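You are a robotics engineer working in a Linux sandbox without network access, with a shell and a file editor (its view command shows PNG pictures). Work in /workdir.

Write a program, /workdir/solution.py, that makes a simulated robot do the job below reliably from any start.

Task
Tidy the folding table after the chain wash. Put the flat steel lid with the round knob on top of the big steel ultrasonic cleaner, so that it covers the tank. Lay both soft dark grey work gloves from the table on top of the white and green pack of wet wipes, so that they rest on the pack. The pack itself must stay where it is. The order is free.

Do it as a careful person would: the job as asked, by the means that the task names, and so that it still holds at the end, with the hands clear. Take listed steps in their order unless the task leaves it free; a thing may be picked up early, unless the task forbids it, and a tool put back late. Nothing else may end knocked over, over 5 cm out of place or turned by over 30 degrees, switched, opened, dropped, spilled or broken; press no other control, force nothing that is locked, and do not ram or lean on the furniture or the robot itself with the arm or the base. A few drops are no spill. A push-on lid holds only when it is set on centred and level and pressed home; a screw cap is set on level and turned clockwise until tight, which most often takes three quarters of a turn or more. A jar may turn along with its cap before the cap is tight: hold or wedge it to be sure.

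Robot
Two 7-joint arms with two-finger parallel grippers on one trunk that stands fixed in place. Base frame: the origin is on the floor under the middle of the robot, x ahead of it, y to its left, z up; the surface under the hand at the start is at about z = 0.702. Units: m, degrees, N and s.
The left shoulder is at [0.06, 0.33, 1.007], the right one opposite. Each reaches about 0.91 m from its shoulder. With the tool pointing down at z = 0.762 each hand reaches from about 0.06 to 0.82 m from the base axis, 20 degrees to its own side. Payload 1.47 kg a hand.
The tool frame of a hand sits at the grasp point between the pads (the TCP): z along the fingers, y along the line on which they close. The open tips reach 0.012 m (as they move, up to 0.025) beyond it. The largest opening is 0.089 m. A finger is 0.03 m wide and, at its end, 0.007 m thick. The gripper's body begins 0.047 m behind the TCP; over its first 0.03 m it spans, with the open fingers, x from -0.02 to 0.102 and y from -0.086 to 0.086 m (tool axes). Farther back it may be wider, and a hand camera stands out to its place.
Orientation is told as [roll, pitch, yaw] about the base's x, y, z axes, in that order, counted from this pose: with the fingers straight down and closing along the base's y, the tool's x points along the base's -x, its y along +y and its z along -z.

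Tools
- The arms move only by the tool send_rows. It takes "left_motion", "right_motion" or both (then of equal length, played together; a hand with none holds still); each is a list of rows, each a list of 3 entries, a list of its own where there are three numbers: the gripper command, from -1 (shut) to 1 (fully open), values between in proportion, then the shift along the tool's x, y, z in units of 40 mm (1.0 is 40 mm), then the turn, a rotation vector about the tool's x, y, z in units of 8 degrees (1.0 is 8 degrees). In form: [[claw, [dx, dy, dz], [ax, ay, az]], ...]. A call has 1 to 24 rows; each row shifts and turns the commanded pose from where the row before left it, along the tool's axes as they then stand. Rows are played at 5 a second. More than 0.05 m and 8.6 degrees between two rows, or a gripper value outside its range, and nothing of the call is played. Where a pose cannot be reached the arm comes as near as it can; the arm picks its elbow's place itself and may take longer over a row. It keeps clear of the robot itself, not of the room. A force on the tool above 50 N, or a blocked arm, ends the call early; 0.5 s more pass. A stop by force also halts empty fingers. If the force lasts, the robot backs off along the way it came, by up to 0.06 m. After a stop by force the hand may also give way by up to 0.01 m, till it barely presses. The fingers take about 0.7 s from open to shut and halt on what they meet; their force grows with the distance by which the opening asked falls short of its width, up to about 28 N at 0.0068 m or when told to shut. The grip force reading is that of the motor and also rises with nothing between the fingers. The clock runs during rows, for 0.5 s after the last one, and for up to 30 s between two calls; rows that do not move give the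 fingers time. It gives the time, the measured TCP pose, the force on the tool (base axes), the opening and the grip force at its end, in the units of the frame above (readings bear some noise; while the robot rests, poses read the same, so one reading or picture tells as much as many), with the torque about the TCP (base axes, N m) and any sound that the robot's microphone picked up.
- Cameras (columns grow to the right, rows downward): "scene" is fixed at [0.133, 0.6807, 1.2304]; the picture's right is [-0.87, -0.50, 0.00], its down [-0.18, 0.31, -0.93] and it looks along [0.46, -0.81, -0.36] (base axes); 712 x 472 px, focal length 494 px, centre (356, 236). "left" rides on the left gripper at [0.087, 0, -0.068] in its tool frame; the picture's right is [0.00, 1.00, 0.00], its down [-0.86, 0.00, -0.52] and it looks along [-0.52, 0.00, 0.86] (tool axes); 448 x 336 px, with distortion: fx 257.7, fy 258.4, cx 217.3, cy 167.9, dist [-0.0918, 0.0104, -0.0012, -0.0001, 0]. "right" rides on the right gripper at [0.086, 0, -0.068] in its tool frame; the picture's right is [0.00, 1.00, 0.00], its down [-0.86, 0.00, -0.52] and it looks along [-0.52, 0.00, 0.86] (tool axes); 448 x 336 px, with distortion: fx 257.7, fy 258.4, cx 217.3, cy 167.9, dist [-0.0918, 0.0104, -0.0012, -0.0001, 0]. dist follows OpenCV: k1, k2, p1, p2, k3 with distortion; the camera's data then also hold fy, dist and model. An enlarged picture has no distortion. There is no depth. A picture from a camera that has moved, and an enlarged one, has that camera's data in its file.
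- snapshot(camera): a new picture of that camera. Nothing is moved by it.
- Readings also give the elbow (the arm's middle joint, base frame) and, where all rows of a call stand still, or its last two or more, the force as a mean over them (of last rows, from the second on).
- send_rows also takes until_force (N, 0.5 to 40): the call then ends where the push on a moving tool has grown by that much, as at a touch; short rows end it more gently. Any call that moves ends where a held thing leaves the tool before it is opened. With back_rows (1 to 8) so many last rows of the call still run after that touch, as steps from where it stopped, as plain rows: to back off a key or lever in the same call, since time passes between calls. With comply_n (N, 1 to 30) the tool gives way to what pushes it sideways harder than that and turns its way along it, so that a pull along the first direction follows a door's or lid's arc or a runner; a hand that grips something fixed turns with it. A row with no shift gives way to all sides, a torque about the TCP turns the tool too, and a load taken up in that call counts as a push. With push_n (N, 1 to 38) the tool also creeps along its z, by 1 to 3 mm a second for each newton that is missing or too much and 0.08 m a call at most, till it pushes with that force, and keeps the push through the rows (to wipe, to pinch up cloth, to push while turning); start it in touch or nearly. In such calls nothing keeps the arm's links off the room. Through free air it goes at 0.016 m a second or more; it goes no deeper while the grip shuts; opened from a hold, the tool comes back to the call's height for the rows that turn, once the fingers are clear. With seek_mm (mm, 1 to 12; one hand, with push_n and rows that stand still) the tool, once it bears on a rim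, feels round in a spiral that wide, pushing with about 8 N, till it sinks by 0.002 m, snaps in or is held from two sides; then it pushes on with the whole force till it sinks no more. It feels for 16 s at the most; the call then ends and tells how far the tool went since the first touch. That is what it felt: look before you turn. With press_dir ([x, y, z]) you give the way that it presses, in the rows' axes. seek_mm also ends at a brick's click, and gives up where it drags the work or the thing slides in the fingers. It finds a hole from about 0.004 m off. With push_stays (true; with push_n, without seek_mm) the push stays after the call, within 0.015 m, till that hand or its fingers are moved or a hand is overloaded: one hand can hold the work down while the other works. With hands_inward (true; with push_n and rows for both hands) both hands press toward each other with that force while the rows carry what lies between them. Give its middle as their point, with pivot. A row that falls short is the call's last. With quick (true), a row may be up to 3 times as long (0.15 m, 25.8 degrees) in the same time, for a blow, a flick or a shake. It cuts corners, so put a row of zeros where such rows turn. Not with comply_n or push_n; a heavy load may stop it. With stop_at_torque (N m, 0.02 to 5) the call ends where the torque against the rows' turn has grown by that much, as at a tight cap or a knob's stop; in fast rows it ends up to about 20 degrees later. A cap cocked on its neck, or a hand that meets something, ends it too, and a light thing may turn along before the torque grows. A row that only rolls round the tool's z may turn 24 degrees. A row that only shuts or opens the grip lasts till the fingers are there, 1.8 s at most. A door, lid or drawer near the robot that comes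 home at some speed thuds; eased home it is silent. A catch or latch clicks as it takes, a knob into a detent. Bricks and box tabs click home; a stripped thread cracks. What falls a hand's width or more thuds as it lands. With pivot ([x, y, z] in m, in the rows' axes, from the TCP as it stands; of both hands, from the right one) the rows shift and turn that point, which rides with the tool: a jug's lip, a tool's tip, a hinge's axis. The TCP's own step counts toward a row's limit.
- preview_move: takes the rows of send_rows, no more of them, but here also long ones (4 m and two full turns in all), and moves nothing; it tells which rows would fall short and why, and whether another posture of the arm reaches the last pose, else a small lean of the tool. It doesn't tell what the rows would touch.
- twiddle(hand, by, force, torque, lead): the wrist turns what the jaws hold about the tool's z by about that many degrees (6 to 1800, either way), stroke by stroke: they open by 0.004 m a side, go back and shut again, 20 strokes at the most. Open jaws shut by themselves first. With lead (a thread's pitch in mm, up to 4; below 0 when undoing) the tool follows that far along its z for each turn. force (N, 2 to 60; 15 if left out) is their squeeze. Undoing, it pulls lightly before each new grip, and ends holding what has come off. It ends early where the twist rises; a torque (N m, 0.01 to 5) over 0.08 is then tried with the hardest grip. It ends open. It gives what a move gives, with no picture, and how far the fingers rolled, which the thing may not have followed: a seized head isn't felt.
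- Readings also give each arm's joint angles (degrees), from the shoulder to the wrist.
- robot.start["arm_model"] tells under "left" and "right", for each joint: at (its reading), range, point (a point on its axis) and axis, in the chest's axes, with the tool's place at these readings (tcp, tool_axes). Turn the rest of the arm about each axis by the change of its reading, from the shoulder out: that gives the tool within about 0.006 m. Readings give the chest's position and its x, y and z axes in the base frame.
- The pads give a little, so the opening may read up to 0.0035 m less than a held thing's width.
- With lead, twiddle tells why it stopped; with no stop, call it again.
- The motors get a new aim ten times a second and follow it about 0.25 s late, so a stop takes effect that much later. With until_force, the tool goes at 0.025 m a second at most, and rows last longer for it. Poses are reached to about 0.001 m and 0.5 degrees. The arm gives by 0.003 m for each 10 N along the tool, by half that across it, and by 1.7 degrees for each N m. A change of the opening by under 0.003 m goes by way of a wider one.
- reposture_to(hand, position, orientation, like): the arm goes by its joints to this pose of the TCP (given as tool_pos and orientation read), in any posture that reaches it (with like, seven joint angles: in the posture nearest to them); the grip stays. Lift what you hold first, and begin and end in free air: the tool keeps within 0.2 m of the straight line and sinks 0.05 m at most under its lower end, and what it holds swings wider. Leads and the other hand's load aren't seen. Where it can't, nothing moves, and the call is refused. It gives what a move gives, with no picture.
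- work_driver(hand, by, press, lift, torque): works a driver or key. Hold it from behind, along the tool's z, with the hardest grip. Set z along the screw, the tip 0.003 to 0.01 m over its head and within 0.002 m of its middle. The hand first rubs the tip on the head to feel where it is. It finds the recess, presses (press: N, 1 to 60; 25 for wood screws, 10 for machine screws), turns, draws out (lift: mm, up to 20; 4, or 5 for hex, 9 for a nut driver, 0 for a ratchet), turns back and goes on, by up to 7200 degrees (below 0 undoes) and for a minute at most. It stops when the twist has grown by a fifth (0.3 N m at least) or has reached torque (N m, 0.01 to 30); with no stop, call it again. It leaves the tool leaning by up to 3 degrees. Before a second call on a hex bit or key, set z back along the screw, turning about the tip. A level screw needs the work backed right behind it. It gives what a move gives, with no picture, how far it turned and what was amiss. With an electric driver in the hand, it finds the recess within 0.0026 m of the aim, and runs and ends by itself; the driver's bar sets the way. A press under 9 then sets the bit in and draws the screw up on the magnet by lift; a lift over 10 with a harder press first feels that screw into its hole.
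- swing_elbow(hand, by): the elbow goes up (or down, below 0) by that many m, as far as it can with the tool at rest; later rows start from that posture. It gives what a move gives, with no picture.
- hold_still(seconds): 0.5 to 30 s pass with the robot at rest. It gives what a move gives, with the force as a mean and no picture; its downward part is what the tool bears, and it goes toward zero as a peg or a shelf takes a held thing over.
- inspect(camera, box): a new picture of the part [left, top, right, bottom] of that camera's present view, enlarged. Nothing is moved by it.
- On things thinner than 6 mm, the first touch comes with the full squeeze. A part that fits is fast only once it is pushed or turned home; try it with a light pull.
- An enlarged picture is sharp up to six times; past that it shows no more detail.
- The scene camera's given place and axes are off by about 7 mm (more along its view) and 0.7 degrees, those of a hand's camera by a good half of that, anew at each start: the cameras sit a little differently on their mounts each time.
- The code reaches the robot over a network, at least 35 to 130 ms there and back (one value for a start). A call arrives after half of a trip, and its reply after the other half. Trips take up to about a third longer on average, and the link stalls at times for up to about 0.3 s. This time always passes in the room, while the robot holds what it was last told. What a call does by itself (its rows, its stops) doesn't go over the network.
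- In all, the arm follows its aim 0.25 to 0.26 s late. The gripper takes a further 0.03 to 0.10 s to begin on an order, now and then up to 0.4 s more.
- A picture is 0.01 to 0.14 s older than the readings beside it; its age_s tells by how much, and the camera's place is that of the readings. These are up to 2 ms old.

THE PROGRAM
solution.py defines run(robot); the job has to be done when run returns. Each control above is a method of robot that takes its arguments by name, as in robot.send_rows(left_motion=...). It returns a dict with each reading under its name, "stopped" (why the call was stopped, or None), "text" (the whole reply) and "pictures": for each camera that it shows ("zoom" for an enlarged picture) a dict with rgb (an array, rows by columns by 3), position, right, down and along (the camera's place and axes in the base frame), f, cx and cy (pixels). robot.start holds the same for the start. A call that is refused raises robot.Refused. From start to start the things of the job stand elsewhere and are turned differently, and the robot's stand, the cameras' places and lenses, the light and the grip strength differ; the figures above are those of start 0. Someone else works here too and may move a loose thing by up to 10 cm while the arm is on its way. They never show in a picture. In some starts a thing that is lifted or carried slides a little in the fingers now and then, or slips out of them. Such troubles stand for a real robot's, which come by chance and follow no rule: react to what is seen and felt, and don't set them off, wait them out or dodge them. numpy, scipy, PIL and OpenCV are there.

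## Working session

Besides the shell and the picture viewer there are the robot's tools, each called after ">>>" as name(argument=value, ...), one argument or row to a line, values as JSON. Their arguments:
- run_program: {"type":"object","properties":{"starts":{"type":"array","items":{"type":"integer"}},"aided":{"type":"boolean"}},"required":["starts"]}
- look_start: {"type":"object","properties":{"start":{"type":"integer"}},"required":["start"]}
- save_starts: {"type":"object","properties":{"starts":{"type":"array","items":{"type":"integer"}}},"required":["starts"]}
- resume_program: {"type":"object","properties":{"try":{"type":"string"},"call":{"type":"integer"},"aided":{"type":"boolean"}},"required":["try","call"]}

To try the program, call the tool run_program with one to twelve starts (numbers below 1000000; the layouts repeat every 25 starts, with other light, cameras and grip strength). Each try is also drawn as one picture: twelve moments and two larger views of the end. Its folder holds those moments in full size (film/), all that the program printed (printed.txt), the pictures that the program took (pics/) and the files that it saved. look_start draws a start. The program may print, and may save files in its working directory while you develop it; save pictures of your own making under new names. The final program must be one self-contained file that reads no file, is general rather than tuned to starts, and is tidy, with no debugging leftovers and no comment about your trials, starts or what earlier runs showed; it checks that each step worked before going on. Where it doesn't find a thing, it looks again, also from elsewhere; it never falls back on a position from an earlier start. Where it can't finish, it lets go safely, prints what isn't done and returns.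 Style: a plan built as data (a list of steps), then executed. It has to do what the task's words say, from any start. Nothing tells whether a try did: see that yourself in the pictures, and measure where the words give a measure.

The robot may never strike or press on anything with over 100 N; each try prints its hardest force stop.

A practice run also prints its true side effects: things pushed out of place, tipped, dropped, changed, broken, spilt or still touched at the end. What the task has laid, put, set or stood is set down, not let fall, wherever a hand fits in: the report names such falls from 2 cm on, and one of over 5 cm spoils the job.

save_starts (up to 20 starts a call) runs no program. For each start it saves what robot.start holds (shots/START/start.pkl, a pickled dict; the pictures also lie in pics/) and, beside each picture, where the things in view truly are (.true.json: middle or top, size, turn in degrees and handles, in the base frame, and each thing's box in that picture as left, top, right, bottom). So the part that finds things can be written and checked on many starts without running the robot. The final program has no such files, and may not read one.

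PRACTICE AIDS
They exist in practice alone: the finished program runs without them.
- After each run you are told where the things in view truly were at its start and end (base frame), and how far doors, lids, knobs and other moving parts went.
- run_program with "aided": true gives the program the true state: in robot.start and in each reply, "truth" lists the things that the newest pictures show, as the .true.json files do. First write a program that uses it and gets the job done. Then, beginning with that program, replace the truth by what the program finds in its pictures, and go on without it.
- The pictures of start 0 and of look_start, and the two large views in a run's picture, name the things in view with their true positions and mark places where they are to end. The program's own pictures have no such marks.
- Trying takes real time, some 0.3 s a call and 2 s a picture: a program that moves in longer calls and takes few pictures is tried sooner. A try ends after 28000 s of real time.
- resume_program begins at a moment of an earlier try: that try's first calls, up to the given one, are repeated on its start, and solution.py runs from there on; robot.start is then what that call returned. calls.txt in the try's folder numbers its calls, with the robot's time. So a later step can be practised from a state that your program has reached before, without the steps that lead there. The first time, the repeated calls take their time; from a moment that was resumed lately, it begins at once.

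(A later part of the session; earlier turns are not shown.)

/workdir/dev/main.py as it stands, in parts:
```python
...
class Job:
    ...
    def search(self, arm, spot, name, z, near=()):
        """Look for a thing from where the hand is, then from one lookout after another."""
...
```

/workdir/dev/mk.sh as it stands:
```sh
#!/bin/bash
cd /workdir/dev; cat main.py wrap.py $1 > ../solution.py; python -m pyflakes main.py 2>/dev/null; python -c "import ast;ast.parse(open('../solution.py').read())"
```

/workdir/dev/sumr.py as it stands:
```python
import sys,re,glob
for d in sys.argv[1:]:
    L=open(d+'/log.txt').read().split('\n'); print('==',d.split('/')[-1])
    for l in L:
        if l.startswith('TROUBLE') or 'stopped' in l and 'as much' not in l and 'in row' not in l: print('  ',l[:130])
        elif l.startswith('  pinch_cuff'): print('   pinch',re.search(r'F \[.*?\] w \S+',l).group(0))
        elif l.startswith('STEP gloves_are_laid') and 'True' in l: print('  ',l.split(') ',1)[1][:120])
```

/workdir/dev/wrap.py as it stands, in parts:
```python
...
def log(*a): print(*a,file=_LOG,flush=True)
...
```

View /workdir/dev/m.png

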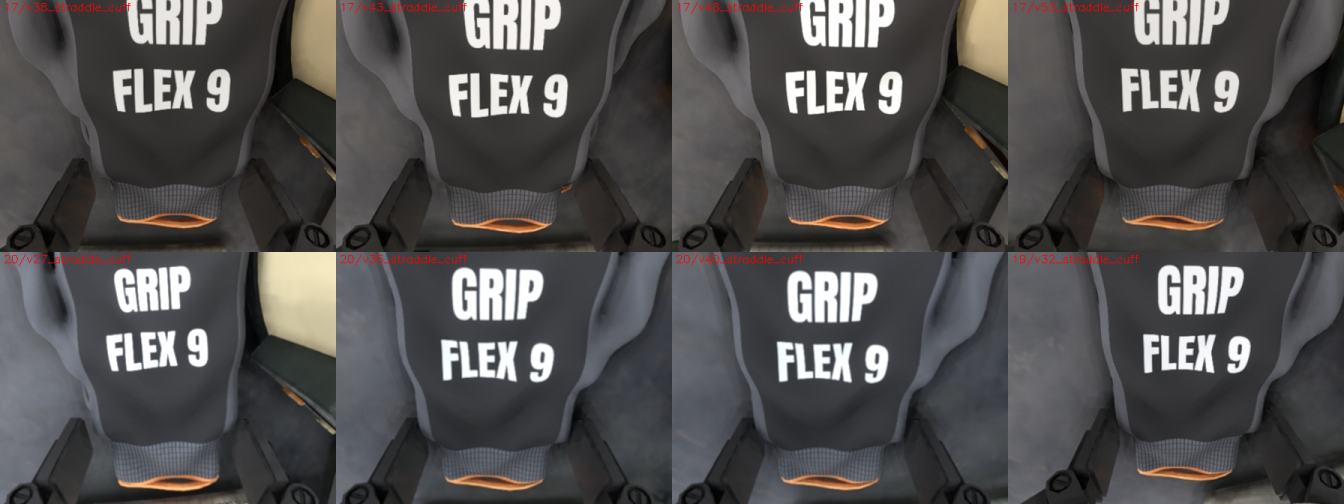

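```bash
cd /workdir/dev; cat > pin2.py <<'E'
import sys,re,math
rows=[]
for d in sys.argv[1:]:
    L=[l for l in open(d+'/log.txt').read().split('\n') if 'pic ' not in l and 'look_at' not in l]
    for i,l in enumerate(L):
        if l.startswith('  pinch_cuff'):
            s=[x for x in L[:i] if x.startswith('  straddle_cuff')][-1]; c=[x for x in L[:i] if x.startswith('STEP straddle')][-1]; sw=[x for x in L[:i] if x.startswith('STEP choose_sweep')][-1]
            v=[eval(x) for x in re.findall(r'\[[-0-9., ]+\]',s)[:3]]; cz=eval(c.split('cuff=')[1])
            dep=(v[0][0]-cz[0][0])*math.cos(math.radians(cz[1]))+(v[0][1]-cz[0][1])*math.sin(math.radians(cz[1]))
            m=re.search(r'F \[(.*?)\] w (\S+)',l); F=float(m.group(1).split(',')[2]); w=float(m.group(2))
            rows.append(('stack' if cz[0][2]>726 else 'table',v[0][2],f"{d.split('/')[-1]:12s} tilt {v[1][1]:5.1f} depth {dep:4.1f} sweep {eval(sw.split('sweep ')[1])[0]/1000:5.2f} F {F:5.1f} w {w*1000:4.1f}",'' if 9.5<w*1000<16.8 and F<=9 else 'BAD'))
for r in sorted(rows): print(*r)
E
python pin2.py ../runs/03[012]_*
```

```text
stack 731.0 032_start21  tilt  -0.2 depth 35.9 sweep -1.00 F   1.0 w 12.3 
stack 732.1 031_start19  tilt   9.3 depth 26.7 sweep -1.00 F   0.0 w 12.1 
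stack 732.2 032_start17  tilt  -0.1 depth 35.9 sweep -1.00 F  11.0 w  8.3 BAD
stack 732.3 032_start17  tilt  -0.2 depth 36.4 sweep -1.00 F   0.5 w 13.1 
stack 732.3 032_start22  tilt   0.1 depth 36.2 sweep -1.00 F   0.4 w 12.8 
stack 732.4 031_start2   tilt   8.8 depth 34.4 sweep -1.00 F   0.8 w 14.5 
stack 732.6 031_start12  tilt   9.0 depth 30.7 sweep -1.00 F  -0.6 w 12.8 
stack 732.6 031_start13  tilt   9.1 depth 27.8 sweep -1.00 F  -0.3 w 14.6 
stack 732.8 030_start2   tilt   9.1 depth 27.8 sweep -1.00 F  -0.6 w 13.2 
stack 732.9 032_start24  tilt   9.0 depth 28.3 sweep -1.00 F   0.2 w 12.9 
stack 733.2 032_start18  tilt   9.0 depth 28.0 sweep -1.00 F  -0.4 w 12.4 
stack 733.2 032_start23  tilt   9.0 depth 27.3 sweep -1.00 F  -0.2 w 12.5 
stack 733.4 031_start15  tilt   9.3 depth 27.8 sweep -1.00 F   0.3 w 12.9 
stack 733.5 031_start11  tilt   8.9 depth 31.1 sweep -1.00 F  -0.4 w 12.4 
stack 733.5 032_start17  tilt   0.1 depth 36.1 sweep  1.00 F  12.4 w  6.5 BAD
stack 735.2 032_start16  tilt   9.1 depth 31.3 sweep -1.00 F  -0.1 w 12.8 
stack 735.8 032_start20  tilt   9.3 depth 31.3 sweep -1.00 F  -0.3 w 12.6 
table 714.1 032_start18  tilt   0.0 depth 36.6 sweep -1.00 F   2.5 w 12.5 
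table 714.2 031_start19  tilt   0.0 depth 36.3 sweep -1.00 F  -0.1 w 18.1 BAD
table 714.2 032_start21  tilt  -0.2 depth 36.0 sweep -1.00 F   2.9 w 12.6 
table 714.2 032_start24  tilt  -0.1 depth 36.9 sweep -1.00 F   0.2 w 12.5 
table 714.3 031_start19  tilt   0.1 depth 35.0 sweep -1.00 F  -0.9 w 16.2 
table 714.3 032_start16  tilt   0.0 depth 36.2 sweep -1.00 F  -0.2 w 13.2 
table 714.3 032_start20  tilt   0.0 depth 36.0 sweep  1.00 F   2.6 w 12.1 
table 714.3 032_start20  tilt   0.0 depth 36.8 sweep -1.00 F   0.4 w 17.8 BAD
table 714.3 032_start22  tilt  -0.3 depth 35.5 sweep  1.00 F   1.7 w 12.6 
table 714.3 032_start23  tilt   0.0 depth 36.2 sweep -1.00 F   3.9 w 14.2 
table 714.4 031_start11  tilt  -0.1 depth 36.5 sweep -1.00 F   4.1 w 15.5 
table 714.4 031_start13  tilt   0.0 depth 35.6 sweep -1.00 F   2.7 w 14.9 
table 714.4 032_start17  tilt   0.0 depth 35.2 sweep -1.00 F   0.8 w 13.4 
table 714.5 031_start2   tilt   0.0 depth 36.0 sweep -1.00 F   0.2 w 13.7 
table 714.6 031_start12  tilt   0.0 depth 36.1 sweep -1.00 F   2.2 w 12.8 
table 714.6 031_start15  tilt  -0.3 depth 36.0 sweep -1.00 F   3.3 w 13.4 
```

```bash
cd /workdir/dev; ./mk.sh; cp main.py main_v5.py
```

```text
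(no output)
```

>>> run_program(
  starts=[100,101,103,104,105,106,107,108,109,110,114],
)

```text
start 100: the program ran to its end; ended at 192 s after 95 calls; force stops 0; side effects: none; picture: runs/033_start100/film.png
truly, at the start (base frame, m): steel lid middle [0.658, -0.3, 0.716], turned -90.0 degrees; cleaner rim top [0.768, -0.011, 0.964], turned -88.0 degrees; work glove middle [0.556, 0.254, 0.726]; wet wipes pack middle [0.558, 0.006, 0.744], turned 100.0 degrees; work glove middle [0.551, 0.262, 0.71]; wipes flap middle [0.546, 0.012, 0.791], turned to -0.0 degrees (shut 0.0, open 150.0); wire dipping basket middle [0.705, 0.259, 0.97], turned -90.0 degrees; length of bicycle chain middle [0.506, -0.15, 0.705], turned 0.0 degrees
truly, at the end (base frame, m): steel lid middle [0.768, -0.011, 0.969], turned 2.0 degrees; cleaner rim top [0.768, -0.011, 0.964], turned -88.0 degrees; work glove middle [0.594, 0.016, 0.799]; wet wipes pack middle [0.558, 0.006, 0.744], turned 100.0 degrees; work glove middle [0.518, 0.009, 0.805]
truly, parts that move: wipes flap turns from 0 (shut) to 150 (open) degrees: -0 at the start, -0 to -0 on the way, -0 at the end; drain valve turns from 0 (shut) to 90 (open) degrees: -0 at the start, -0 to -0 on the way, -0 at the end; time button slides from 0 (shut) to 2 (open) mm: -0 at the start, -0 to -0 on the way, -0 at the end; run button slides from 0 (shut) to 2 (open) mm: -0 at the start, -0 to -0 on the way, -0 at the end; fifteen chain link turns from 0 (shut) to 80 (open) degrees: -0 at the start, -0 to -0 on the way, -0 at the end; seventeen chain link turns from 0 (shut) to 80 (open) degrees: -0 at the start, -0 to -0 on the way, -0 at the end; nineteen chain link turns from 0 (shut) to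 80 (open) degrees: -0 at the start, -0 to -0 on the way, -0 at the end; thirteen chain link turns from 0 (shut) to 80 (open) degrees: -0 at the start, -0 to -0 on the way, -0 at the end
The lid covers the tank and both gloves lie on the pack.

start 101: the program ran to its end; ended at 171 s after 95 calls; force stops 0; side effects: none; picture: runs/033_start101/film.png
truly, at the start (base frame, m): steel lid middle [0.608, -0.35, 0.716], turned -90.0 degrees; cleaner rim top [0.718, -0.061, 0.964], turned -88.0 degrees; work glove middle [0.506, 0.204, 0.726]; wet wipes pack middle [0.45, 0.005, 0.744], turned 174.0 degrees; work glove middle [0.501, 0.212, 0.71]; wipes flap middle [0.441, -0.005, 0.791], turned to -0.0 degrees (shut 0.0, open 150.0); wire dipping basket middle [0.655, 0.209, 0.97], turned -90.0 degrees; time button middle [0.635, -0.125, 0.802], slid to -0.0 (shut 0.0, open 0.002)
truly, at the end (base frame, m): steel lid middle [0.717, -0.061, 0.969], turned 2.0 degrees; cleaner rim top [0.718, -0.061, 0.964], turned -88.0 degrees; work glove middle [0.446, -0.035, 0.8]; wet wipes pack middle [0.45, 0.005, 0.744], turned 174.0 degrees; work glove middle [0.445, 0.031, 0.809]; wire dipping basket middle [0.655, 0.209, 0.97], turned -90.0 degrees
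truly, parts that move: wipes flap turns from 0 (shut) to 150 (open) degrees: -0 at the start, -0 to -0 on the way, -0 at the end; time button slides from 0 (shut) to 2 (open) mm: -0 at the start, -0 to -0 on the way, -0 at the end; drain valve turns from 0 (shut) to 90 (open) degrees: -0 at the start, -0 to -0 on the way, -0 at the end; run button slides from 0 (shut) to 2 (open) mm: -0 at the start, -0 to -0 on the way, -0 at the end; fifteen chain link turns from 0 (shut) to 80 (open) degrees: -0 at the start, -0 to -0 on the way, -0 at the end; seventeen chain link turns from 0 (shut) to 80 (open) degrees: -0 at the start, -0 to -0 on the way, -0 at the end; nineteen chain link turns from 0 (shut) to 80 (open) degrees: -0 at the start, -0 to -0 on the way, -0 at the end; thirteen chain link turns from 0 (shut) to 80 (open) degrees: -0 at the start, -0 to -0 on the way, -0 at the end
The lid covers the tank and both gloves lie on the pack.

start 103: the program ran to its end; ended at 187 s after 104 calls; force stops 0; side effects: none; picture: runs/033_start103/film.png
truly, at the start (base frame, m): steel lid middle [0.459, -0.474, 0.716], turned -81.0 degrees; cleaner rim top [0.718, -0.061, 0.964], turned -88.0 degrees; work glove middle [0.506, 0.204, 0.726]; wet wipes pack middle [0.343, -0.062, 0.744], turned -7.0 degrees; work glove middle [0.501, 0.212, 0.71]; wipes flap middle [0.352, -0.052, 0.791], turned to -0.0 degrees (shut 0.0, open 150.0); wire dipping basket middle [0.655, 0.209, 0.97], turned -90.0 degrees; time button middle [0.635, -0.125, 0.802], slid to -0.0 (shut 0.0, open 0.002); length of bicycle chain middle [0.456, -0.2, 0.705], turned 0.0 degrees; run button middle [0.634, -0.088, 0.802], slid to -0.0 (shut 0.0, open 0.002);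 dome lid middle [0.655, 0.209, 0.833], turned -90.0 degrees; three chain link middle [0.482, -0.2, 0.705], turned to -0.0 degrees (shut 0.0, open 80.0)
truly, at the end (base frame, m): steel lid middle [0.719, -0.061, 0.969], turned 2.0 degrees; cleaner rim top [0.718, -0.061, 0.964], turned -88.0 degrees; work glove middle [0.341, -0.1, 0.799]; wet wipes pack middle [0.343, -0.062, 0.744], turned -7.0 degrees; work glove middle [0.337, -0.037, 0.81]; wire dipping basket middle [0.655, 0.209, 0.97], turned -90.0 degrees
truly, parts that move: wipes flap turns from 0 (shut) to 150 (open) degrees: -0 at the start, -0 to -0 on the way, -0 at the end; time button slides from 0 (shut) to 2 (open) mm: -0 at the start, -0 to -0 on the way, -0 at the end; run button slides from 0 (shut) to 2 (open) mm: -0 at the start, -0 to -0 on the way, -0 at the end; three chain link turns from 0 (shut) to 80 (open) degrees: -0 at the start, -0 to -0 on the way, -0 at the end; twenty-four chain link turns from 0 (shut) to 80 (open) degrees: -0 at the start, -0 to -0 on the way, -0 at the end; twenty-three chain link turns from 0 (shut) to 80 (open) degrees: 0 at the start, 0 to 0 on the way, 0 at the end; twenty-one chain link turns from 0 (shut) to 80 (open) degrees: 0 at the start, 0 to 0 on the way, 0 at the end; nineteen chain link turns from 0 (shut) to 80 (open) degrees: -0 at the start, -0 to -0 on the way, -0 at the end
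put the lid on the cleaner: the lid is not where it was
The lid covers the tank and both gloves lie on the pack.

start 104: the program ran to its end; ended at 184 s after 98 calls; force stops 0; side effects: none; picture: runs/033_start104/film.png
truly, at the start (base frame, m): steel lid middle [0.494, -0.254, 0.716], turned -91.0 degrees; cleaner rim top [0.768, 0.089, 0.964], turned -88.0 degrees; work glove middle [0.556, 0.354, 0.726]; wet wipes pack middle [0.351, 0.1, 0.744], turned 8.0 degrees; work glove middle [0.551, 0.362, 0.71]; wipes flap middle [0.357, 0.112, 0.791], turned to -0.0 degrees (shut 0.0, open 150.0)
truly, at the end (base frame, m): steel lid middle [0.768, 0.088, 0.969], turned 2.0 degrees; cleaner rim top [0.768, 0.089, 0.964], turned -88.0 degrees; work glove middle [0.354, 0.068, 0.799]; wet wipes pack middle [0.351, 0.1, 0.744], turned 8.0 degrees; work glove middle [0.34, 0.127, 0.811]; wire dipping basket middle [0.705, 0.359, 0.97], turned -90.0 degrees; wipes flap middle [0.357, 0.112, 0.791], turned to -0.0 degrees (shut 0.0, open 150.0)
truly, parts that move: wipes flap turns from 0 (shut) to 150 (open) degrees: -0 at the start, -0 to -0 on the way, -0 at the end; twenty-three chain link turns from 0 (shut) to 80 (open) degrees: 0 at the start, 0 to 0 on the way, 0 at the end; twenty-one chain link turns from 0 (shut) to 80 (open) degrees: 0 at the start, 0 to 0 on the way, 0 at the end; nineteen chain link turns from 0 (shut) to 80 (open) degrees: -0 at the start, -0 to -0 on the way, -0 at the end; seventeen chain link turns from 0 (shut) to 80 (open) degrees: -0 at the start, -0 to -0 on the way, -0 at the end; five chain link turns from 0 (shut) to 80 (open) degrees: -0 at the start, -0 to -0 on the way, -0 at the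 end; seven chain link turns from 0 (shut) to 80 (open) degrees: -0 at the start, -0 to -0 on the way, -0 at the end; time button slides from 0 (shut) to 2 (open) mm: -0 at the start, -0 to -0 on the way, -0 at the end
The lid covers the tank and both gloves lie on the pack.

start 105: the program ran to its end; ended at 192 s after 103 calls; force stops 0; side effects: none; picture: runs/033_start105/film.png
truly, at the start (base frame, m): steel lid middle [0.483, -0.377, 0.716], turned -91.0 degrees; cleaner rim top [0.718, -0.011, 0.964], turned -88.0 degrees; work glove middle [0.506, 0.254, 0.726]; wet wipes pack middle [0.461, 0.01, 0.744], turned 92.0 degrees; work glove middle [0.501, 0.262, 0.71]; wipes flap middle [0.45, 0.018, 0.791], turned to -0.0 degrees (shut 0.0, open 150.0); wire dipping basket middle [0.655, 0.259, 0.97], turned -90.0 degrees; time button middle [0.635, -0.075, 0.802], slid to -0.0 (shut 0.0, open 0.002)
truly, at the end (base frame, m): steel lid middle [0.718, -0.012, 0.969], turned 2.0 degrees; cleaner rim top [0.718, -0.011, 0.964], turned -88.0 degrees; work glove middle [0.498, 0.012, 0.799]; wet wipes pack middle [0.461, 0.01, 0.744], turned 92.0 degrees; work glove middle [0.434, 0.0, 0.81]; wire dipping basket middle [0.655, 0.259, 0.97], turned -90.0 degrees
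truly, parts that move: wipes flap turns from 0 (shut) to 150 (open) degrees: -0 at the start, -0 to -0 on the way, -0 at the end; time button slides from 0 (shut) to 2 (open) mm: -0 at the start, -0 to -0 on the way, -0 at the end; twenty-three chain link turns from 0 (shut) to 80 (open) degrees: 0 at the start, 0 to 0 on the way, 0 at the end; twenty-one chain link turns from 0 (shut) to 80 (open) degrees: 0 at the start, 0 to 0 on the way, 0 at the end; nineteen chain link turns from 0 (shut) to 80 (open) degrees: -0 at the start, -0 to -0 on the way, -0 at the end; seventeen chain link turns from 0 (shut) to 80 (open) degrees: -0 at the start, -0 to -0 on the way, -0 at the end; fifteen chain link turns from 0 (shut) to 80 (open) degrees: -0 at the start, -0 to -0 on the way, -0 at the end; three chain link turns from 0 (shut) to 80 (open) degrees: -0 at the start, -0 to -0 on the way, -0 at the end
put the lid on the cleaner: the lid is not where it was
The lid covers the tank and both gloves lie on the pack.

start 106: the program ran to its end; ended at 224 s after 121 calls; force stops 0; side effects: none; picture: runs/033_start106/film.png
truly, at the start (base frame, m): steel lid middle [0.608, -0.35, 0.716], turned -90.0 degrees; cleaner rim top [0.718, -0.061, 0.964], turned -88.0 degrees; work glove middle [0.506, 0.204, 0.726]; wet wipes pack middle [0.415, -0.023, 0.744], turned -18.0 degrees; work glove middle [0.501, 0.212, 0.71]; wipes flap middle [0.426, -0.015, 0.791], turned to -0.0 degrees (shut 0.0, open 150.0); wire dipping basket middle [0.655, 0.209, 0.97], turned -90.0 degrees; time button middle [0.635, -0.125, 0.802], slid to -0.0 (shut 0.0, open 0.002); length of bicycle chain middle [0.456, -0.2, 0.705], turned 0.0 degrees; run button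 middle [0.634, -0.088, 0.802], slid to -0.0 (shut 0.0, open 0.002); three chain link middle [0.482, -0.2, 0.705], turned to -0.0 degrees (shut 0.0, open 80.0)
truly, at the end (base frame, m): steel lid middle [0.718, -0.061, 0.969], turned 2.0 degrees; work glove middle [0.405, -0.062, 0.799]; wet wipes pack middle [0.415, -0.023, 0.744], turned -18.0 degrees; work glove middle [0.415, 0.004, 0.809]; wire dipping basket middle [0.655, 0.209, 0.97], turned -90.0 degrees
truly, parts that move: wipes flap turns from 0 (shut) to 150 (open) degrees: -0 at the start, -0 to -0 on the way, -0 at the end; time button slides from 0 (shut) to 2 (open) mm: -0 at the start, -0 to -0 on the way, -0 at the end; run button slides from 0 (shut) to 2 (open) mm: -0 at the start, -0 to -0 on the way, -0 at the end; three chain link turns from 0 (shut) to 80 (open) degrees: -0 at the start, -0 to -0 on the way, -0 at the end; drain valve turns from 0 (shut) to 90 (open) degrees: -0 at the start, -0 to -0 on the way, -0 at the end; fifteen chain link turns from 0 (shut) to 80 (open) degrees: -0 at the start, -0 to -0 on the way, -0 at the end; seventeen chain link turns from 0 (shut) to 80 (open) degrees: -0 at the start, -0 to -0 on the way, -0 at the end; nineteen chain link turns from 0 (shut) to 80 (open) degrees: -0 at the start, -0 to -0 on the way, -0 at the end
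lay both gloves on the pack: the cuff has not arched up between the fingers
The lid covers the tank and both gloves lie on the pack.

start 107: the program ran to its end; ended at 460 s after 226 calls; force stops 0; side effects: cleaner temp was pressed out of turn; picture: runs/033_start107/film.png
truly, at the start (base frame, m): steel lid middle [0.608, -0.35, 0.716], turned -90.0 degrees; cleaner rim top [0.718, -0.061, 0.964], turned -88.0 degrees; work glove middle [0.506, 0.204, 0.726]; wet wipes pack middle [0.342, 0.034, 0.744], turned -101.0 degrees; work glove middle [0.501, 0.212, 0.71]; wire dipping basket middle [0.655, 0.209, 0.97], turned -90.0 degrees; wipes flap middle [0.351, 0.024, 0.791], turned to -0.0 degrees (shut 0.0, open 150.0); dome lid middle [0.655, 0.209, 0.833], turned -90.0 degrees
truly, at the end (base frame, m): steel lid middle [0.719, -0.061, 0.969], turned 2.0 degrees; cleaner rim top [0.718, -0.061, 0.964], turned -88.0 degrees; work glove middle [0.37, 0.016, 0.8]; wet wipes pack middle [0.342, 0.034, 0.744], turned -101.0 degrees; work glove middle [0.313, 0.031, 0.811]; wire dipping basket middle [0.655, 0.209, 0.97], turned -90.0 degrees
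truly, parts that move: wipes flap turns from 0 (shut) to 150 (open) degrees: -0 at the start, -0 to -0 on the way, -0 at the end; drain valve turns from 0 (shut) to 90 (open) degrees: -0 at the start, -0 to -0 on the way, 0 at the end; time button slides from 0 (shut) to 2 (open) mm: -0 at the start, -0 to -0 on the way, -0 at the end; run button slides from 0 (shut) to 2 (open) mm: -0 at the start, -0 to -0 on the way, -0 at the end; fifteen chain link turns from 0 (shut) to 80 (open) degrees: -0 at the start, -0 to -0 on the way, -0 at the end; seventeen chain link turns from 0 (shut) to 80 (open) degrees: -0 at the start, -0 to -0 on the way, -0 at the end; nineteen chain link turns from 0 (shut) to 80 (open) degrees: -0 at the start, -0 to -0 on the way, -0 at the end; thirteen chain link turns from 0 (shut) to 80 (open) degrees: -0 at the start, -0 to -0 on the way, -0 at the end
put the lid on the cleaner: the lid has shifted too far in the fingers
lay both gloves on the pack: the cuff has not arched up between the fingers
lay both gloves on the pack: the cuff has not arched up between the fingers
lay both gloves on the pack: the cuff has not arched up between the fingers
The lid covers the tank and both gloves lie on the pack.

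start 108: the program ran to its end; ended at 203 s after 102 calls; force stops 0; side effects: none; picture: runs/033_start108/film.png
truly, at the start (base frame, m): steel lid middle [0.658, -0.35, 0.716], turned -90.0 degrees; cleaner rim top [0.768, -0.061, 0.964], turned -88.0 degrees; work glove middle [0.556, 0.204, 0.726]; wet wipes pack middle [0.371, 0.033, 0.744], turned 113.0 degrees; work glove middle [0.551, 0.212, 0.71]; wipes flap middle [0.358, 0.036, 0.791], turned to -0.0 degrees (shut 0.0, open 150.0); wire dipping basket middle [0.705, 0.209, 0.97], turned -90.0 degrees
truly, at the end (base frame, m): steel lid middle [0.769, -0.063, 0.969], turned 2.0 degrees; cleaner rim top [0.768, -0.061, 0.964], turned -88.0 degrees; work glove middle [0.337, 0.015, 0.8]; wet wipes pack middle [0.371, 0.033, 0.744], turned 113.0 degrees; work glove middle [0.388, 0.052, 0.811]
truly, parts that move: wipes flap turns from 0 (shut) to 150 (open) degrees: -0 at the start, -0 to -0 on the way, -0 at the end; twenty-four chain link turns from 0 (shut) to 80 (open) degrees: -0 at the start, -0 to -0 on the way, -0 at the end; twenty-three chain link turns from 0 (shut) to 80 (open) degrees: 0 at the start, 0 to 0 on the way, 0 at the end; twenty-one chain link turns from 0 (shut) to 80 (open) degrees: 0 at the start, 0 to 0 on the way, 0 at the end; three chain link turns from 0 (shut) to 80 (open) degrees: -0 at the start, -0 to -0 on the way, -0 at the end; nineteen chain link turns from 0 (shut) to 80 (open) degrees: -0 at the start, -0 to -0 on the way, -0 at the end; four chain link turns from 0 (shut) to 80 (open) degrees: -0 at the start, -0 to -0 on the way, -0 at the end; five chain link turns from 0 (shut) to 80 (open) degrees: -0 at the start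, -0 to -0 on the way, -0 at the end
The lid covers the tank and both gloves lie on the pack.

start 109: the program ran to its end; ended at 196 s after 106 calls; force stops 0; side effects: none; picture: runs/033_start109/film.png
truly, at the start (base frame, m): steel lid middle [0.608, -0.35, 0.716], turned -90.0 degrees; cleaner rim top [0.718, -0.061, 0.964], turned -88.0 degrees; work glove middle [0.506, 0.204, 0.726]; wet wipes pack middle [0.436, -0.07, 0.744], turned -6.0 degrees; work glove middle [0.501, 0.212, 0.71]; wipes flap middle [0.445, -0.06, 0.791], turned to -0.0 degrees (shut 0.0, open 150.0); wire dipping basket middle [0.655, 0.209, 0.97], turned -90.0 degrees; time button middle [0.635, -0.125, 0.802], slid to -0.0 (shut 0.0, open 0.002); length of bicycle chain middle [0.456, -0.2, 0.705], turned 0.0 degrees; run button middle [0.634, -0.088, 0.802], slid to -0.0 (shut 0.0, open 0.002); three chain link middle [0.482, -0.2, 0.705], turned to -0.0 degrees (shut 0.0, open 80.0); twenty-four chain link middle [0.469, -0.247, 0.705], turned to -0.0 degrees (shut 0.0, open 80.0)
truly, at the end (base frame, m): steel lid middle [0.719, -0.061, 0.969], turned 2.0 degrees; cleaner rim top [0.718, -0.061, 0.964], turned -88.0 degrees; work glove middle [0.439, -0.106, 0.799]; wet wipes pack middle [0.436, -0.07, 0.744], turned -6.0 degrees; work glove middle [0.435, -0.044, 0.811]; wire dipping basket middle [0.655, 0.209, 0.97], turned -90.0 degrees
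truly, parts that move: wipes flap turns from 0 (shut) to 150 (open) degrees: -0 at the start, -0 to -0 on the way, -0 at the end; time button slides from 0 (shut) to 2 (open) mm: -0 at the start, -0 to -0 on the way, -0 at the end; run button slides from 0 (shut) to 2 (open) mm: -0 at the start, -0 to -0 on the way, -0 at the end; three chain link turns from 0 (shut) to 80 (open) degrees: -0 at the start, -0 to -0 on the way, -0 at the end; twenty-four chain link turns from 0 (shut) to 80 (open) degrees: -0 at the start, -0 to -0 on the way, -0 at the end; drain valve turns from 0 (shut) to 90 (open) degrees: -0 at the start, -0 to -0 on the way, -0 at the end; fifteen chain link turns from 0 (shut) to 80 (open) degrees: -0 at the start, -0 to -0 on the way, -0 at the end; seventeen chain link turns from 0 (shut) to 80 (open) degrees: -0 at the start, -0 to -0 on the way, -0 at the end
The lid covers the tank and both gloves lie on the pack.

start 110: the program ran to its end; ended at 216 s after 119 calls; force stops 0; side effects: none; picture: runs/033_start110/film.png
truly, at the start (base frame, m): steel lid middle [0.467, -0.472, 0.716], turned -96.0 degrees; cleaner rim top [0.718, -0.061, 0.964], turned -88.0 degrees; work glove middle [0.506, 0.204, 0.726]; wet wipes pack middle [0.337, -0.047, 0.744], turned -138.0 degrees; work glove middle [0.501, 0.212, 0.71]; wire dipping basket middle [0.655, 0.209, 0.97], turned -90.0 degrees; wipes flap middle [0.338, -0.06, 0.791], turned to -0.0 degrees (shut 0.0, open 150.0)
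truly, at the end (base frame, m): steel lid middle [0.718, -0.062, 0.969], turned 2.0 degrees; cleaner rim top [0.718, -0.061, 0.964], turned -88.0 degrees; work glove middle [0.365, -0.071, 0.8]; wet wipes pack middle [0.337, -0.047, 0.744], turned -138.0 degrees; work glove middle [0.314, -0.032, 0.81]; wire dipping basket middle [0.655, 0.209, 0.97], turned -90.0 degrees
truly, parts that move: wipes flap turns from 0 (shut) to 150 (open) degrees: -0 at the start, -0 to -0 on the way, -0 at the end; twenty-four chain link turns from 0 (shut) to 80 (open) degrees: -0 at the start, -0 to -0 on the way, -0 at the end; twenty-three chain link turns from 0 (shut) to 80 (open) degrees: 0 at the start, 0 to 0 on the way, 0 at the end; twenty-one chain link turns from 0 (shut) to 80 (open) degrees: 0 at the start, 0 to 0 on the way, 0 at the end; nineteen chain link turns from 0 (shut) to 80 (open) degrees: -0 at the start, -0 to -0 on the way, -0 at the end; seventeen chain link turns from 0 (shut) to 80 (open) degrees: -0 at the start, -0 to -0 on the way, -0 at the end; fifteen chain link turns from 0 (shut) to 80 (open) degrees: -0 at the start, -0 to -0 on the way, -0 at the end; three chain link turns from 0 (shut) to 80 (open) degrees: -0 at the start, -0 to -0 on the way, -0 at the end
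The lid covers the tank and both gloves lie on the pack.

start 114: the program ran to its end; ended at 217 s after 110 calls; force stops 0; side effects: none; picture: runs/033_start114/film.png
truly, at the start (base frame, m): steel lid middle [0.366, -0.398, 0.716], turned -107.0 degrees; cleaner rim top [0.718, -0.111, 0.964], turned -88.0 degrees; work glove middle [0.506, 0.154, 0.726]; wet wipes pack middle [0.317, 0.018, 0.744], turned -77.0 degrees; work glove middle [0.501, 0.162, 0.71]; wipes flap middle [0.329, 0.013, 0.791], turned to -0.0 degrees (shut 0.0, open 150.0); wire dipping basket middle [0.655, 0.159, 0.97], turned -90.0 degrees; dome lid middle [0.655, 0.159, 0.833], turned -90.0 degrees; time button middle [0.635, -0.175, 0.802], slid to -0.0 (shut 0.0, open 0.002); run button middle [0.634, -0.138, 0.802], slid to -0.0 (shut 0.0, open 0.002); temperature button middle [0.632, -0.081, 0.802], slid to -0.0 (shut 0.0, open 0.002); length of bicycle chain middle [0.456, -0.25, 0.705], turned 0.0 degrees; two chain link middle [0.469, -0.25, 0.705], turned to -0.0 degrees (shut 0.0, open 80.0); heat button middle [0.631, -0.043, 0.802], slid to -0.0 (shut 0.0, open 0.002); three chain link middle [0.482, -0.25, 0.705], turned to -0.0 degrees (shut 0.0, open 80.0)
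truly, at the end (base frame, m): steel lid middle [0.719, -0.112, 0.969], turned 2.0 degrees; cleaner rim top [0.718, -0.111, 0.964], turned -88.0 degrees; work glove middle [0.281, 0.009, 0.799]; wet wipes pack middle [0.317, 0.018, 0.744], turned -77.0 degrees; work glove middle [0.342, 0.031, 0.809]
truly, parts that move: wipes flap turns from 0 (shut) to 150 (open) degrees: -0 at the start, -0 to -0 on the way, -0 at the end; time button slides from 0 (shut) to 2 (open) mm: -0 at the start, -0 to -0 on the way, -0 at the end; run button slides from 0 (shut) to 2 (open) mm: -0 at the start, -0 to -0 on the way, -0 at the end; temperature button slides from 0 (shut) to 2 (open) mm: -0 at the start, -0 to -0 on the way, -0 at the end; two chain link turns from 0 (shut) to 80 (open) degrees: -0 at the start, -0 to -0 on the way, -0 at the end; heat button slides from 0 (shut) to 2 (open) mm: -0 at the start, -0 to -0 on the way, -0 at the end; three chain link turns from 0 (shut) to 80 (open) degrees: -0 at the start, -0 to -0 on the way, -0 at the end; twenty-four chain link turns from 0 (shut) to 80 (open) degrees: -0 at the start, -0 to -0 on the way, -0 at the end
The lid covers the tank and both gloves lie on the pack.
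```

```bash
cd /workdir; grep -vE "pic " runs/033_start107/log.txt | sed -n '/STEP grasp_lid/,$p' | grep -vE "look_at" | cut -c1-190 | sed 's/stopped in row/STOP/; s/(left hand): the force on the tool changed.*//' | head -120
```

```text
STEP grasp_lid lid=([607.3, -349.2, 711.6], 0.2, 0.3)
  carry_lid 3 t 45.3 [602.6, -343.9, 781.4] [0.0, 16.3, 135.3] F [0.5, -0.2, -3.3] w 0.0236  
  carry_lid 6 t 47.5 [605.0, -344.5, 931.1] [0.0, 16.3, 135.3] F [-0.2, -0.3, -2.9] w 0.0242  
  carry_lid>travel 19 t 52.1 [712.5, -65.7, 1033.4] [0.0, 16.1, -132.5] F [0.3, 0.0, -2.9] w 0.0242  
STEP carry_lid lid=([607.3, -349.2, 711.6], 0.2, 0.3)
TROUBLE seat_lid the lid has shifted too far in the fingers
  recover>travel 21 t 60.2 [604.4, -342.8, 839.9] [0.1, 16.3, 135.3] F [-0.8, -0.5, -3.3] w 0.0242  
  recover 2 t 61.4 [603.5, -346.4, 803.1] [0.1, 16.3, 135.3] F [0.2, 0.4, -1.5] w 0.0242  
  recover 20 t 66.1 [604.5, -344.7, 746.0] [-0.1, 16.3, 135.3] F [0.3, 0.0, -1.2] w 0.0235  
  recover 5 t 68.3 [603.9, -345.4, 745.5] [-0.1, 16.4, 134.8] F [-0.4, 0.7, 0.4] w 0.055  
  recover 6 t 70.2 [604.0, -344.7, 864.4] [-0.2, 16.4, 134.8] F [0.1, 0.4, 0.2] w 0.055  
STEP recover
STEP lid_is_seated lid=([607.3, -349.2, 711.6], 0.2, 0.3) False
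STEP find_lid lid=([607.5, -349.1, 711.4], 176.0, 0.5)
STEP choose_knob_grip [([2.8, -2.8, 28.0], 135.0, 16.0), ([716.5, -61.5, 965.2], -87.8, 0.0)]
  grasp_lid>travel 8 t 90.6 [608.2, -345.3, 800.3] [0.2, 16.8, 130.9] F [0.7, 0.0, -1.1] w 0.0546  
  grasp_lid 2 t 92.0 [603.6, -346.7, 774.6] [-0.2, 16.0, 130.9] F [-0.1, -0.5, 0.2] w 0.0546  
  grasp_lid 12 t 95.0 [606.3, -344.0, 740.2] [0.1, 16.4, 131.0] F [0.3, -0.4, -0.2] w 0.0546  
  grasp_lid 4 t 98.0 [606.2, -343.7, 740.5] [0.0, 16.4, 131.0] F [-0.8, 0.2, 0.3] w 0.0236  
STEP grasp_lid lid=([607.7, -348.6, 711.4], 176.0, 0.2)
  carry_lid 3 t 99.2 [606.6, -343.6, 779.8] [0.1, 16.3, 131.1] F [0.2, -0.4, -3.6] w 0.0236  
  carry_lid 6 t 101.4 [605.5, -344.6, 928.5] [0.1, 16.3, 131.1] F [-0.2, 0.4, -2.1] w 0.0236  
  carry_lid>travel 19 t 106.2 [713.8, -65.7, 1034.0] [0.0, 16.1, -132.6] F [-1.0, 0.0, -2.5] w 0.0236  
STEP carry_lid lid=([607.7, -348.6, 711.4], 176.0, 0.2)
  seat_lid 3 t 107.8 [716.2, -64.3, 1012.8] [-0.6, 16.0, -130.1] F [-0.4, 0.0, -2.2] w 0.0236  
  seat_lid 1 t 108.9 [714.7, -65.3, 1009.6] [-0.4, 15.2, -129.7] F [0.3, -0.8, -2.8] w 0.0236  
  seat_lid 13 t 111.8 [714.1, -66.6, 999.1] [-0.7, 15.4, -129.7] F [-0.5, -0.1, -1.8] w 0.0236 STOP 12 (right hand): the force on the tool changed by as much as was asked; the 
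  seat_lid>ease_in 24 t 117.3 [715.2, -65.7, 996.1] [0.0, 15.4, -129.6] F [-0.5, -1.5, 0.1] w 0.0236  
STEP ease_in
  seat_lid 5 t 120.0 [715.3, -65.3, 995.7] [0.0, 15.4, -129.5] F [-0.2, 0.3, -0.4] w 0.0548  
  seat_lid 4 t 121.4 [709.5, -71.0, 1062.8] [0.0, 15.3, -130.1] F [0.5, 1.1, 0.2] w 0.0548  
STEP seat_lid lid=([607.7, -348.6, 711.4], 176.0, 0.2)
STEP lid_is_seated lid=([718.5, -61.4, 964.9], -88.0, 0.3) True
  park>travel 11 t 126.8 [332.4, -401.4, 1132.4] [0.0, 15.0, -180.0] F [-0.7, -0.1, 1.3] w 0.0888  
STEP calibrate_left_camera [0.4, 1.9, 2.7, -6.7, 2.6, 3.0] [-2.0, -1.1, -5.8, 2.3, -3.2, -1.0]
STEP find_pot pot=([651.9, 208.0, 812.0], 0.0, 0.0)
STEP gloves_are_laid pack=([341.0, 31.3, 792.0], -102.0, 0.0) False []
STEP find_glove cuff=([493.5, 99.0, 735.9], 82.1, 0.0)
STEP choose_cuff_grip [([498.4, 134.6, 731.4], 78.1, 0.0), -6.4]
STEP choose_drag [([500.3, 148.5, 760.2], 82.1, 0.0), [14.9, -119.1, 0.0]]
  make_room 4 t 159.3 [498.9, 144.2, 884.5] [-0.2, 2.2, -98.3] F [-1.2, -0.4, 0.0] w 0.0001  
  make_room>travel 4 t 160.8 [500.8, 146.6, 789.6] [0.2, 0.0, -97.7] F [0.3, -0.3, -1.0] w 0.0001  
  make_room 3 t 162.0 [499.8, 149.7, 768.0] [0.2, 0.0, -97.7] F [0.5, -0.1, -0.4] w 0.0001  
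  make_room 20 t 165.5 [500.8, 148.4, 757.7] [-0.1, -0.1, -98.1] F [0.3, -0.8, 1.5] w 0.0001 STOP 14 
  make_room 24 t 170.9 [515.4, 42.5, 752.6] [0.0, 0.1, -97.9] F [0.6, 2.7, 4.8] w 0.0001  
  make_room 2 t 172.0 [515.3, 28.8, 754.3] [0.0, 0.1, -98.0] F [-0.2, 1.2, 2.2] w 0.0001  
  make_room 4 t 174.2 [514.7, 27.9, 813.9] [-0.1, -0.1, -98.1] F [0.1, 0.5, 0.4] w 0.0001  
STEP find_glove cuff=([517.9, -18.8, 735.2], 91.6, 0.0)
STEP choose_cuff_grip [([516.9, 17.2, 730.7], 91.6, 0.0), 15.8]
STEP make_room
STEP choose_cuff_grip [([516.9, 17.2, 730.7], 91.6, 0.0), 15.8]
  straddle_cuff>travel 5 t 182.8 [517.9, 16.4, 768.6] [-0.2, 0.2, -88.2] F [-0.3, 0.0, -1.1] w 0.0887  
  straddle_cuff 11 t 185.7 [517.1, 16.4, 738.0] [-0.1, -0.3, -88.2] F [-0.2, 0.3, 0.1] w 0.0887  
  straddle_cuff 5 t 187.6 [516.8, 17.7, 731.2] [0.2, -0.3, -88.6] F [0.2, -0.6, -0.2] w 0.0887  
STEP straddle_cuff cuff=([517.9, -18.8, 735.2], 91.6, 0.0)
STEP choose_sweep [-1000.0]
  pinch_cuff 11 t 191.1 [479.6, 14.9, 751.0] [0.5, -0.2, -88.6] F [-0.6, -1.6, 9.4] w 0.0072  
TROUBLE pinch_cuff the cuff has not arched up between the fingers
  recover 10 t 197.7 [479.5, 13.7, 753.9] [0.9, 0.0, -88.6] F [0.2, 0.4, -0.7] w 0.0889  
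  recover 6 t 199.5 [480.5, 19.5, 865.5] [0.4, -0.1, -88.6] F [-0.7, 0.4, 0.0] w 0.0889  
STEP recover
STEP gloves_are_laid pack=([343.0, 30.3, 792.0], -102.0, 0.0) False []
STEP find_glove cuff=([476.4, -19.0, 734.6], 80.6, 0.0)
STEP choose_cuff_grip [([485.3, 16.0, 730.1], 80.6, 0.0), -10.1]
STEP choose_drag [([484.6, 30.3, 758.9], 80.6, 0.0), [38.6, -31.7, 0.0]]
  make_room 4 t 221.8 [483.3, 30.9, 886.2] [0.1, 1.7, -99.9] F [0.2, 0.3, 0.3] w 0.0  
  make_room>travel 4 t 223.4 [484.6, 29.9, 788.8] [0.0, 0.0, -99.1] F [0.2, -0.4, -0.1] w 0.0  
  make_room 3 t 224.6 [484.7, 31.0, 767.5] [-0.1, 0.1, -99.6] F [0.1, 0.8, -0.1] w 0.0  
  make_room 21 t 228.0 [484.9, 30.5, 756.4] [0.0, 0.1, -99.6] F [0.3, -0.2, 1.3] w 0.0 STOP 14 
  make_room 12 t 231.1 [522.1, -0.9, 752.6] [-0.2, 0.1, -99.5] F [-1.8, 1.8, 4.8] w 0.0  
  make_room 3 t 232.3 [523.3, -0.1, 809.8] [0.0, 0.0, -99.6] F [0.1, 0.1, 0.3] w 0.0  
STEP find_glove cuff=([511.8, -48.1, 735.7], 84.0, 0.0)
STEP choose_cuff_grip [([515.6, -12.3, 731.1], 84.0, 0.0), 18.6]
STEP make_room
STEP choose_cuff_grip [([515.6, -12.3, 731.1], 84.0, 0.0), 18.6]
  straddle_cuff>travel 5 t 242.8 [515.0, -12.4, 771.0] [-0.1, 0.0, -95.7] F [-0.1, 0.3, -0.3] w 0.0888  
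  straddle_cuff 11 t 245.6 [515.7, -12.4, 737.6] [-0.1, 0.0, -96.3] F [0.9, 0.1, 0.3] w 0.0888  
  straddle_cuff 5 t 247.5 [515.6, -12.1, 730.8] [-0.1, 0.0, -95.7] F [-0.1, 0.3, -0.2] w 0.0888  
STEP straddle_cuff cuff=([511.8, -48.1, 735.7], 84.0, 0.0)
STEP choose_sweep [1000.0]
  pinch_cuff 11 t 250.7 [556.0, -17.1, 751.2] [0.4, -0.1, -95.9] F [-1.1, -1.0, 9.9] w 0.0079  
TROUBLE pinch_cuff the cuff has not arched up between the fingers
  recover 10 t 258.2 [547.2, -17.5, 746.0] [0.2, 0.0, -96.0] F [-14.8, 2.6, -6.2] w 0.0858  click 
  recover 6 t 260.0 [546.6, -17.4, 857.3] [-0.2, 0.3, -96.5] F [-10.8, 0.3, -5.3] w 0.0867  
STEP recover
STEP gloves_are_laid pack=([342.0, 32.3, 792.0], -102.0, 0.0) False []
STEP find_glove cuff=([552.0, -55.3, 737.3], 94.9, 0.0)
STEP choose_cuff_grip [([546.0, -19.7, 732.8], 94.9, 0.0), -8.2]
STEP choose_drag [([547.8, -5.4, 761.6], 94.9, 0.0), [-29.9, -2.5, 0.0]]
  make_room 4 t 281.3 [526.9, -56.4, 873.9] [0.3, 22.0, -110.0] F [-0.1, 0.4, -0.3] w 0.0003  
  make_room>travel 5 t 283.0 [547.8, -2.9, 791.1] [0.1, 0.3, -85.2] F [-0.2, 0.6, 0.5] w 0.0003  
  make_room 3 t 284.3 [547.8, -7.1, 769.1] [0.1, -0.1, -85.2] F [0.1, -1.4, 0.8] w 0.0003  
  make_room 20 t 287.9 [548.4, -6.0, 757.5] [0.1, -0.1, -85.2] F [-0.5, -0.2, 1.1] w 0.0003 STOP 15 
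  make_room 9 t 290.4 [519.9, -8.8, 753.2] [0.5, -0.2, -85.2] F [1.7, -0.8, 4.7] w 0.0003  
  make_room 3 t 291.6 [518.3, -8.3, 810.5] [0.2, -0.1, -85.2] F [-0.2, -1.1, 0.5] w 0.0003  
STEP find_glove cuff=([520.6, -57.6, 737.6], 89.8, 0.0)
STEP choose_cuff_grip [([520.7, -21.6, 733.1], 89.8, 0.0), 17.2]
STEP make_room
STEP choose_cuff_grip [([520.7, -21.6, 733.1], 89.8, 0.0), 17.2]
  straddle_cuff>travel 5 t 300.1 [519.0, -22.2, 776.5] [0.3, 0.1, -90.0] F [0.7, -0.1, -0.6] w 0.0887  
  straddle_cuff 13 t 303.3 [521.5, -22.7, 738.4] [-0.3, 0.0, -90.1] F [1.0, -1.2, 0.1] w 0.0887  
  straddle_cuff 5 t 305.3 [520.4, -20.8, 731.2] [0.1, 0.1, -90.4] F [-0.4, 0.1, 0.1] w 0.0887  
STEP straddle_cuff cuff=([520.6, -57.6, 737.6], 89.8, 0.0)
STEP choose_sweep [-1000.0]
  pinch_cuff 11 t 308.8 [484.4, -23.8, 750.3] [0.5, -0.2, -90.6] F [1.5, -1.0, 10.8] w 0.0075  
TROUBLE pinch_cuff the cuff has not arched up between the fingers
  recover 10 t 315.4 [485.5, -25.2, 755.8] [1.0, -0.1, -90.7] F [0.5, -0.1, 0.7] w 0.0889  
  recover 6 t 317.2 [485.0, -21.1, 863.1] [0.1, -0.2, -90.3] F [-0.8, 0.5, -0.4] w 0.0889  
STEP recover
STEP gloves_are_laid pack=([341.0, 31.3, 792.0], -102.0, 0.0) False []
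STEP find_glove cuff=([486.7, -64.2, 736.0], 89.4, 0.0)
STEP choose_cuff_grip [([490.1, -30.1, 733.5], 89.4, 9.0), 2.8]
STEP choose_drag [([487.3, -14.2, 760.2], 89.4, 0.0), [21.0, -21.4, 0.0]]
  make_room 4 t 337.8 [486.5, -18.0, 888.0] [0.0, 1.6, -90.7] F [-0.6, 0.4, -0.5] w 0.0001  
  make_room>travel 4 t 339.3 [489.2, -14.7, 789.1] [0.1, 0.4, -90.8] F [0.8, -1.1, 0.6] w 0.0001  
  make_room 3 t 340.5 [486.4, -12.7, 767.5] [0.2, -0.1, -90.3] F [0.8, 0.3, 0.9] w 0.0001  
  make_room 20 t 344.3 [486.6, -14.4, 756.1] [-0.1, -0.1, -90.7] F [-1.0, -0.1, 2.6] w 0.0001 STOP 16 
  make_room 8 t 346.6 [507.0, -34.8, 752.8] [-0.2, 0.0, -90.7] F [-1.4, 1.9, 4.8] w 0.0001  
  make_room 3 t 347.8 [508.2, -35.1, 811.9] [-0.1, -0.2, -90.7] F [-0.2, -0.2, -0.6] w 0.0001  
STEP find_glove cuff=([508.9, -81.7, 735.3], 93.5, 0.0)
```

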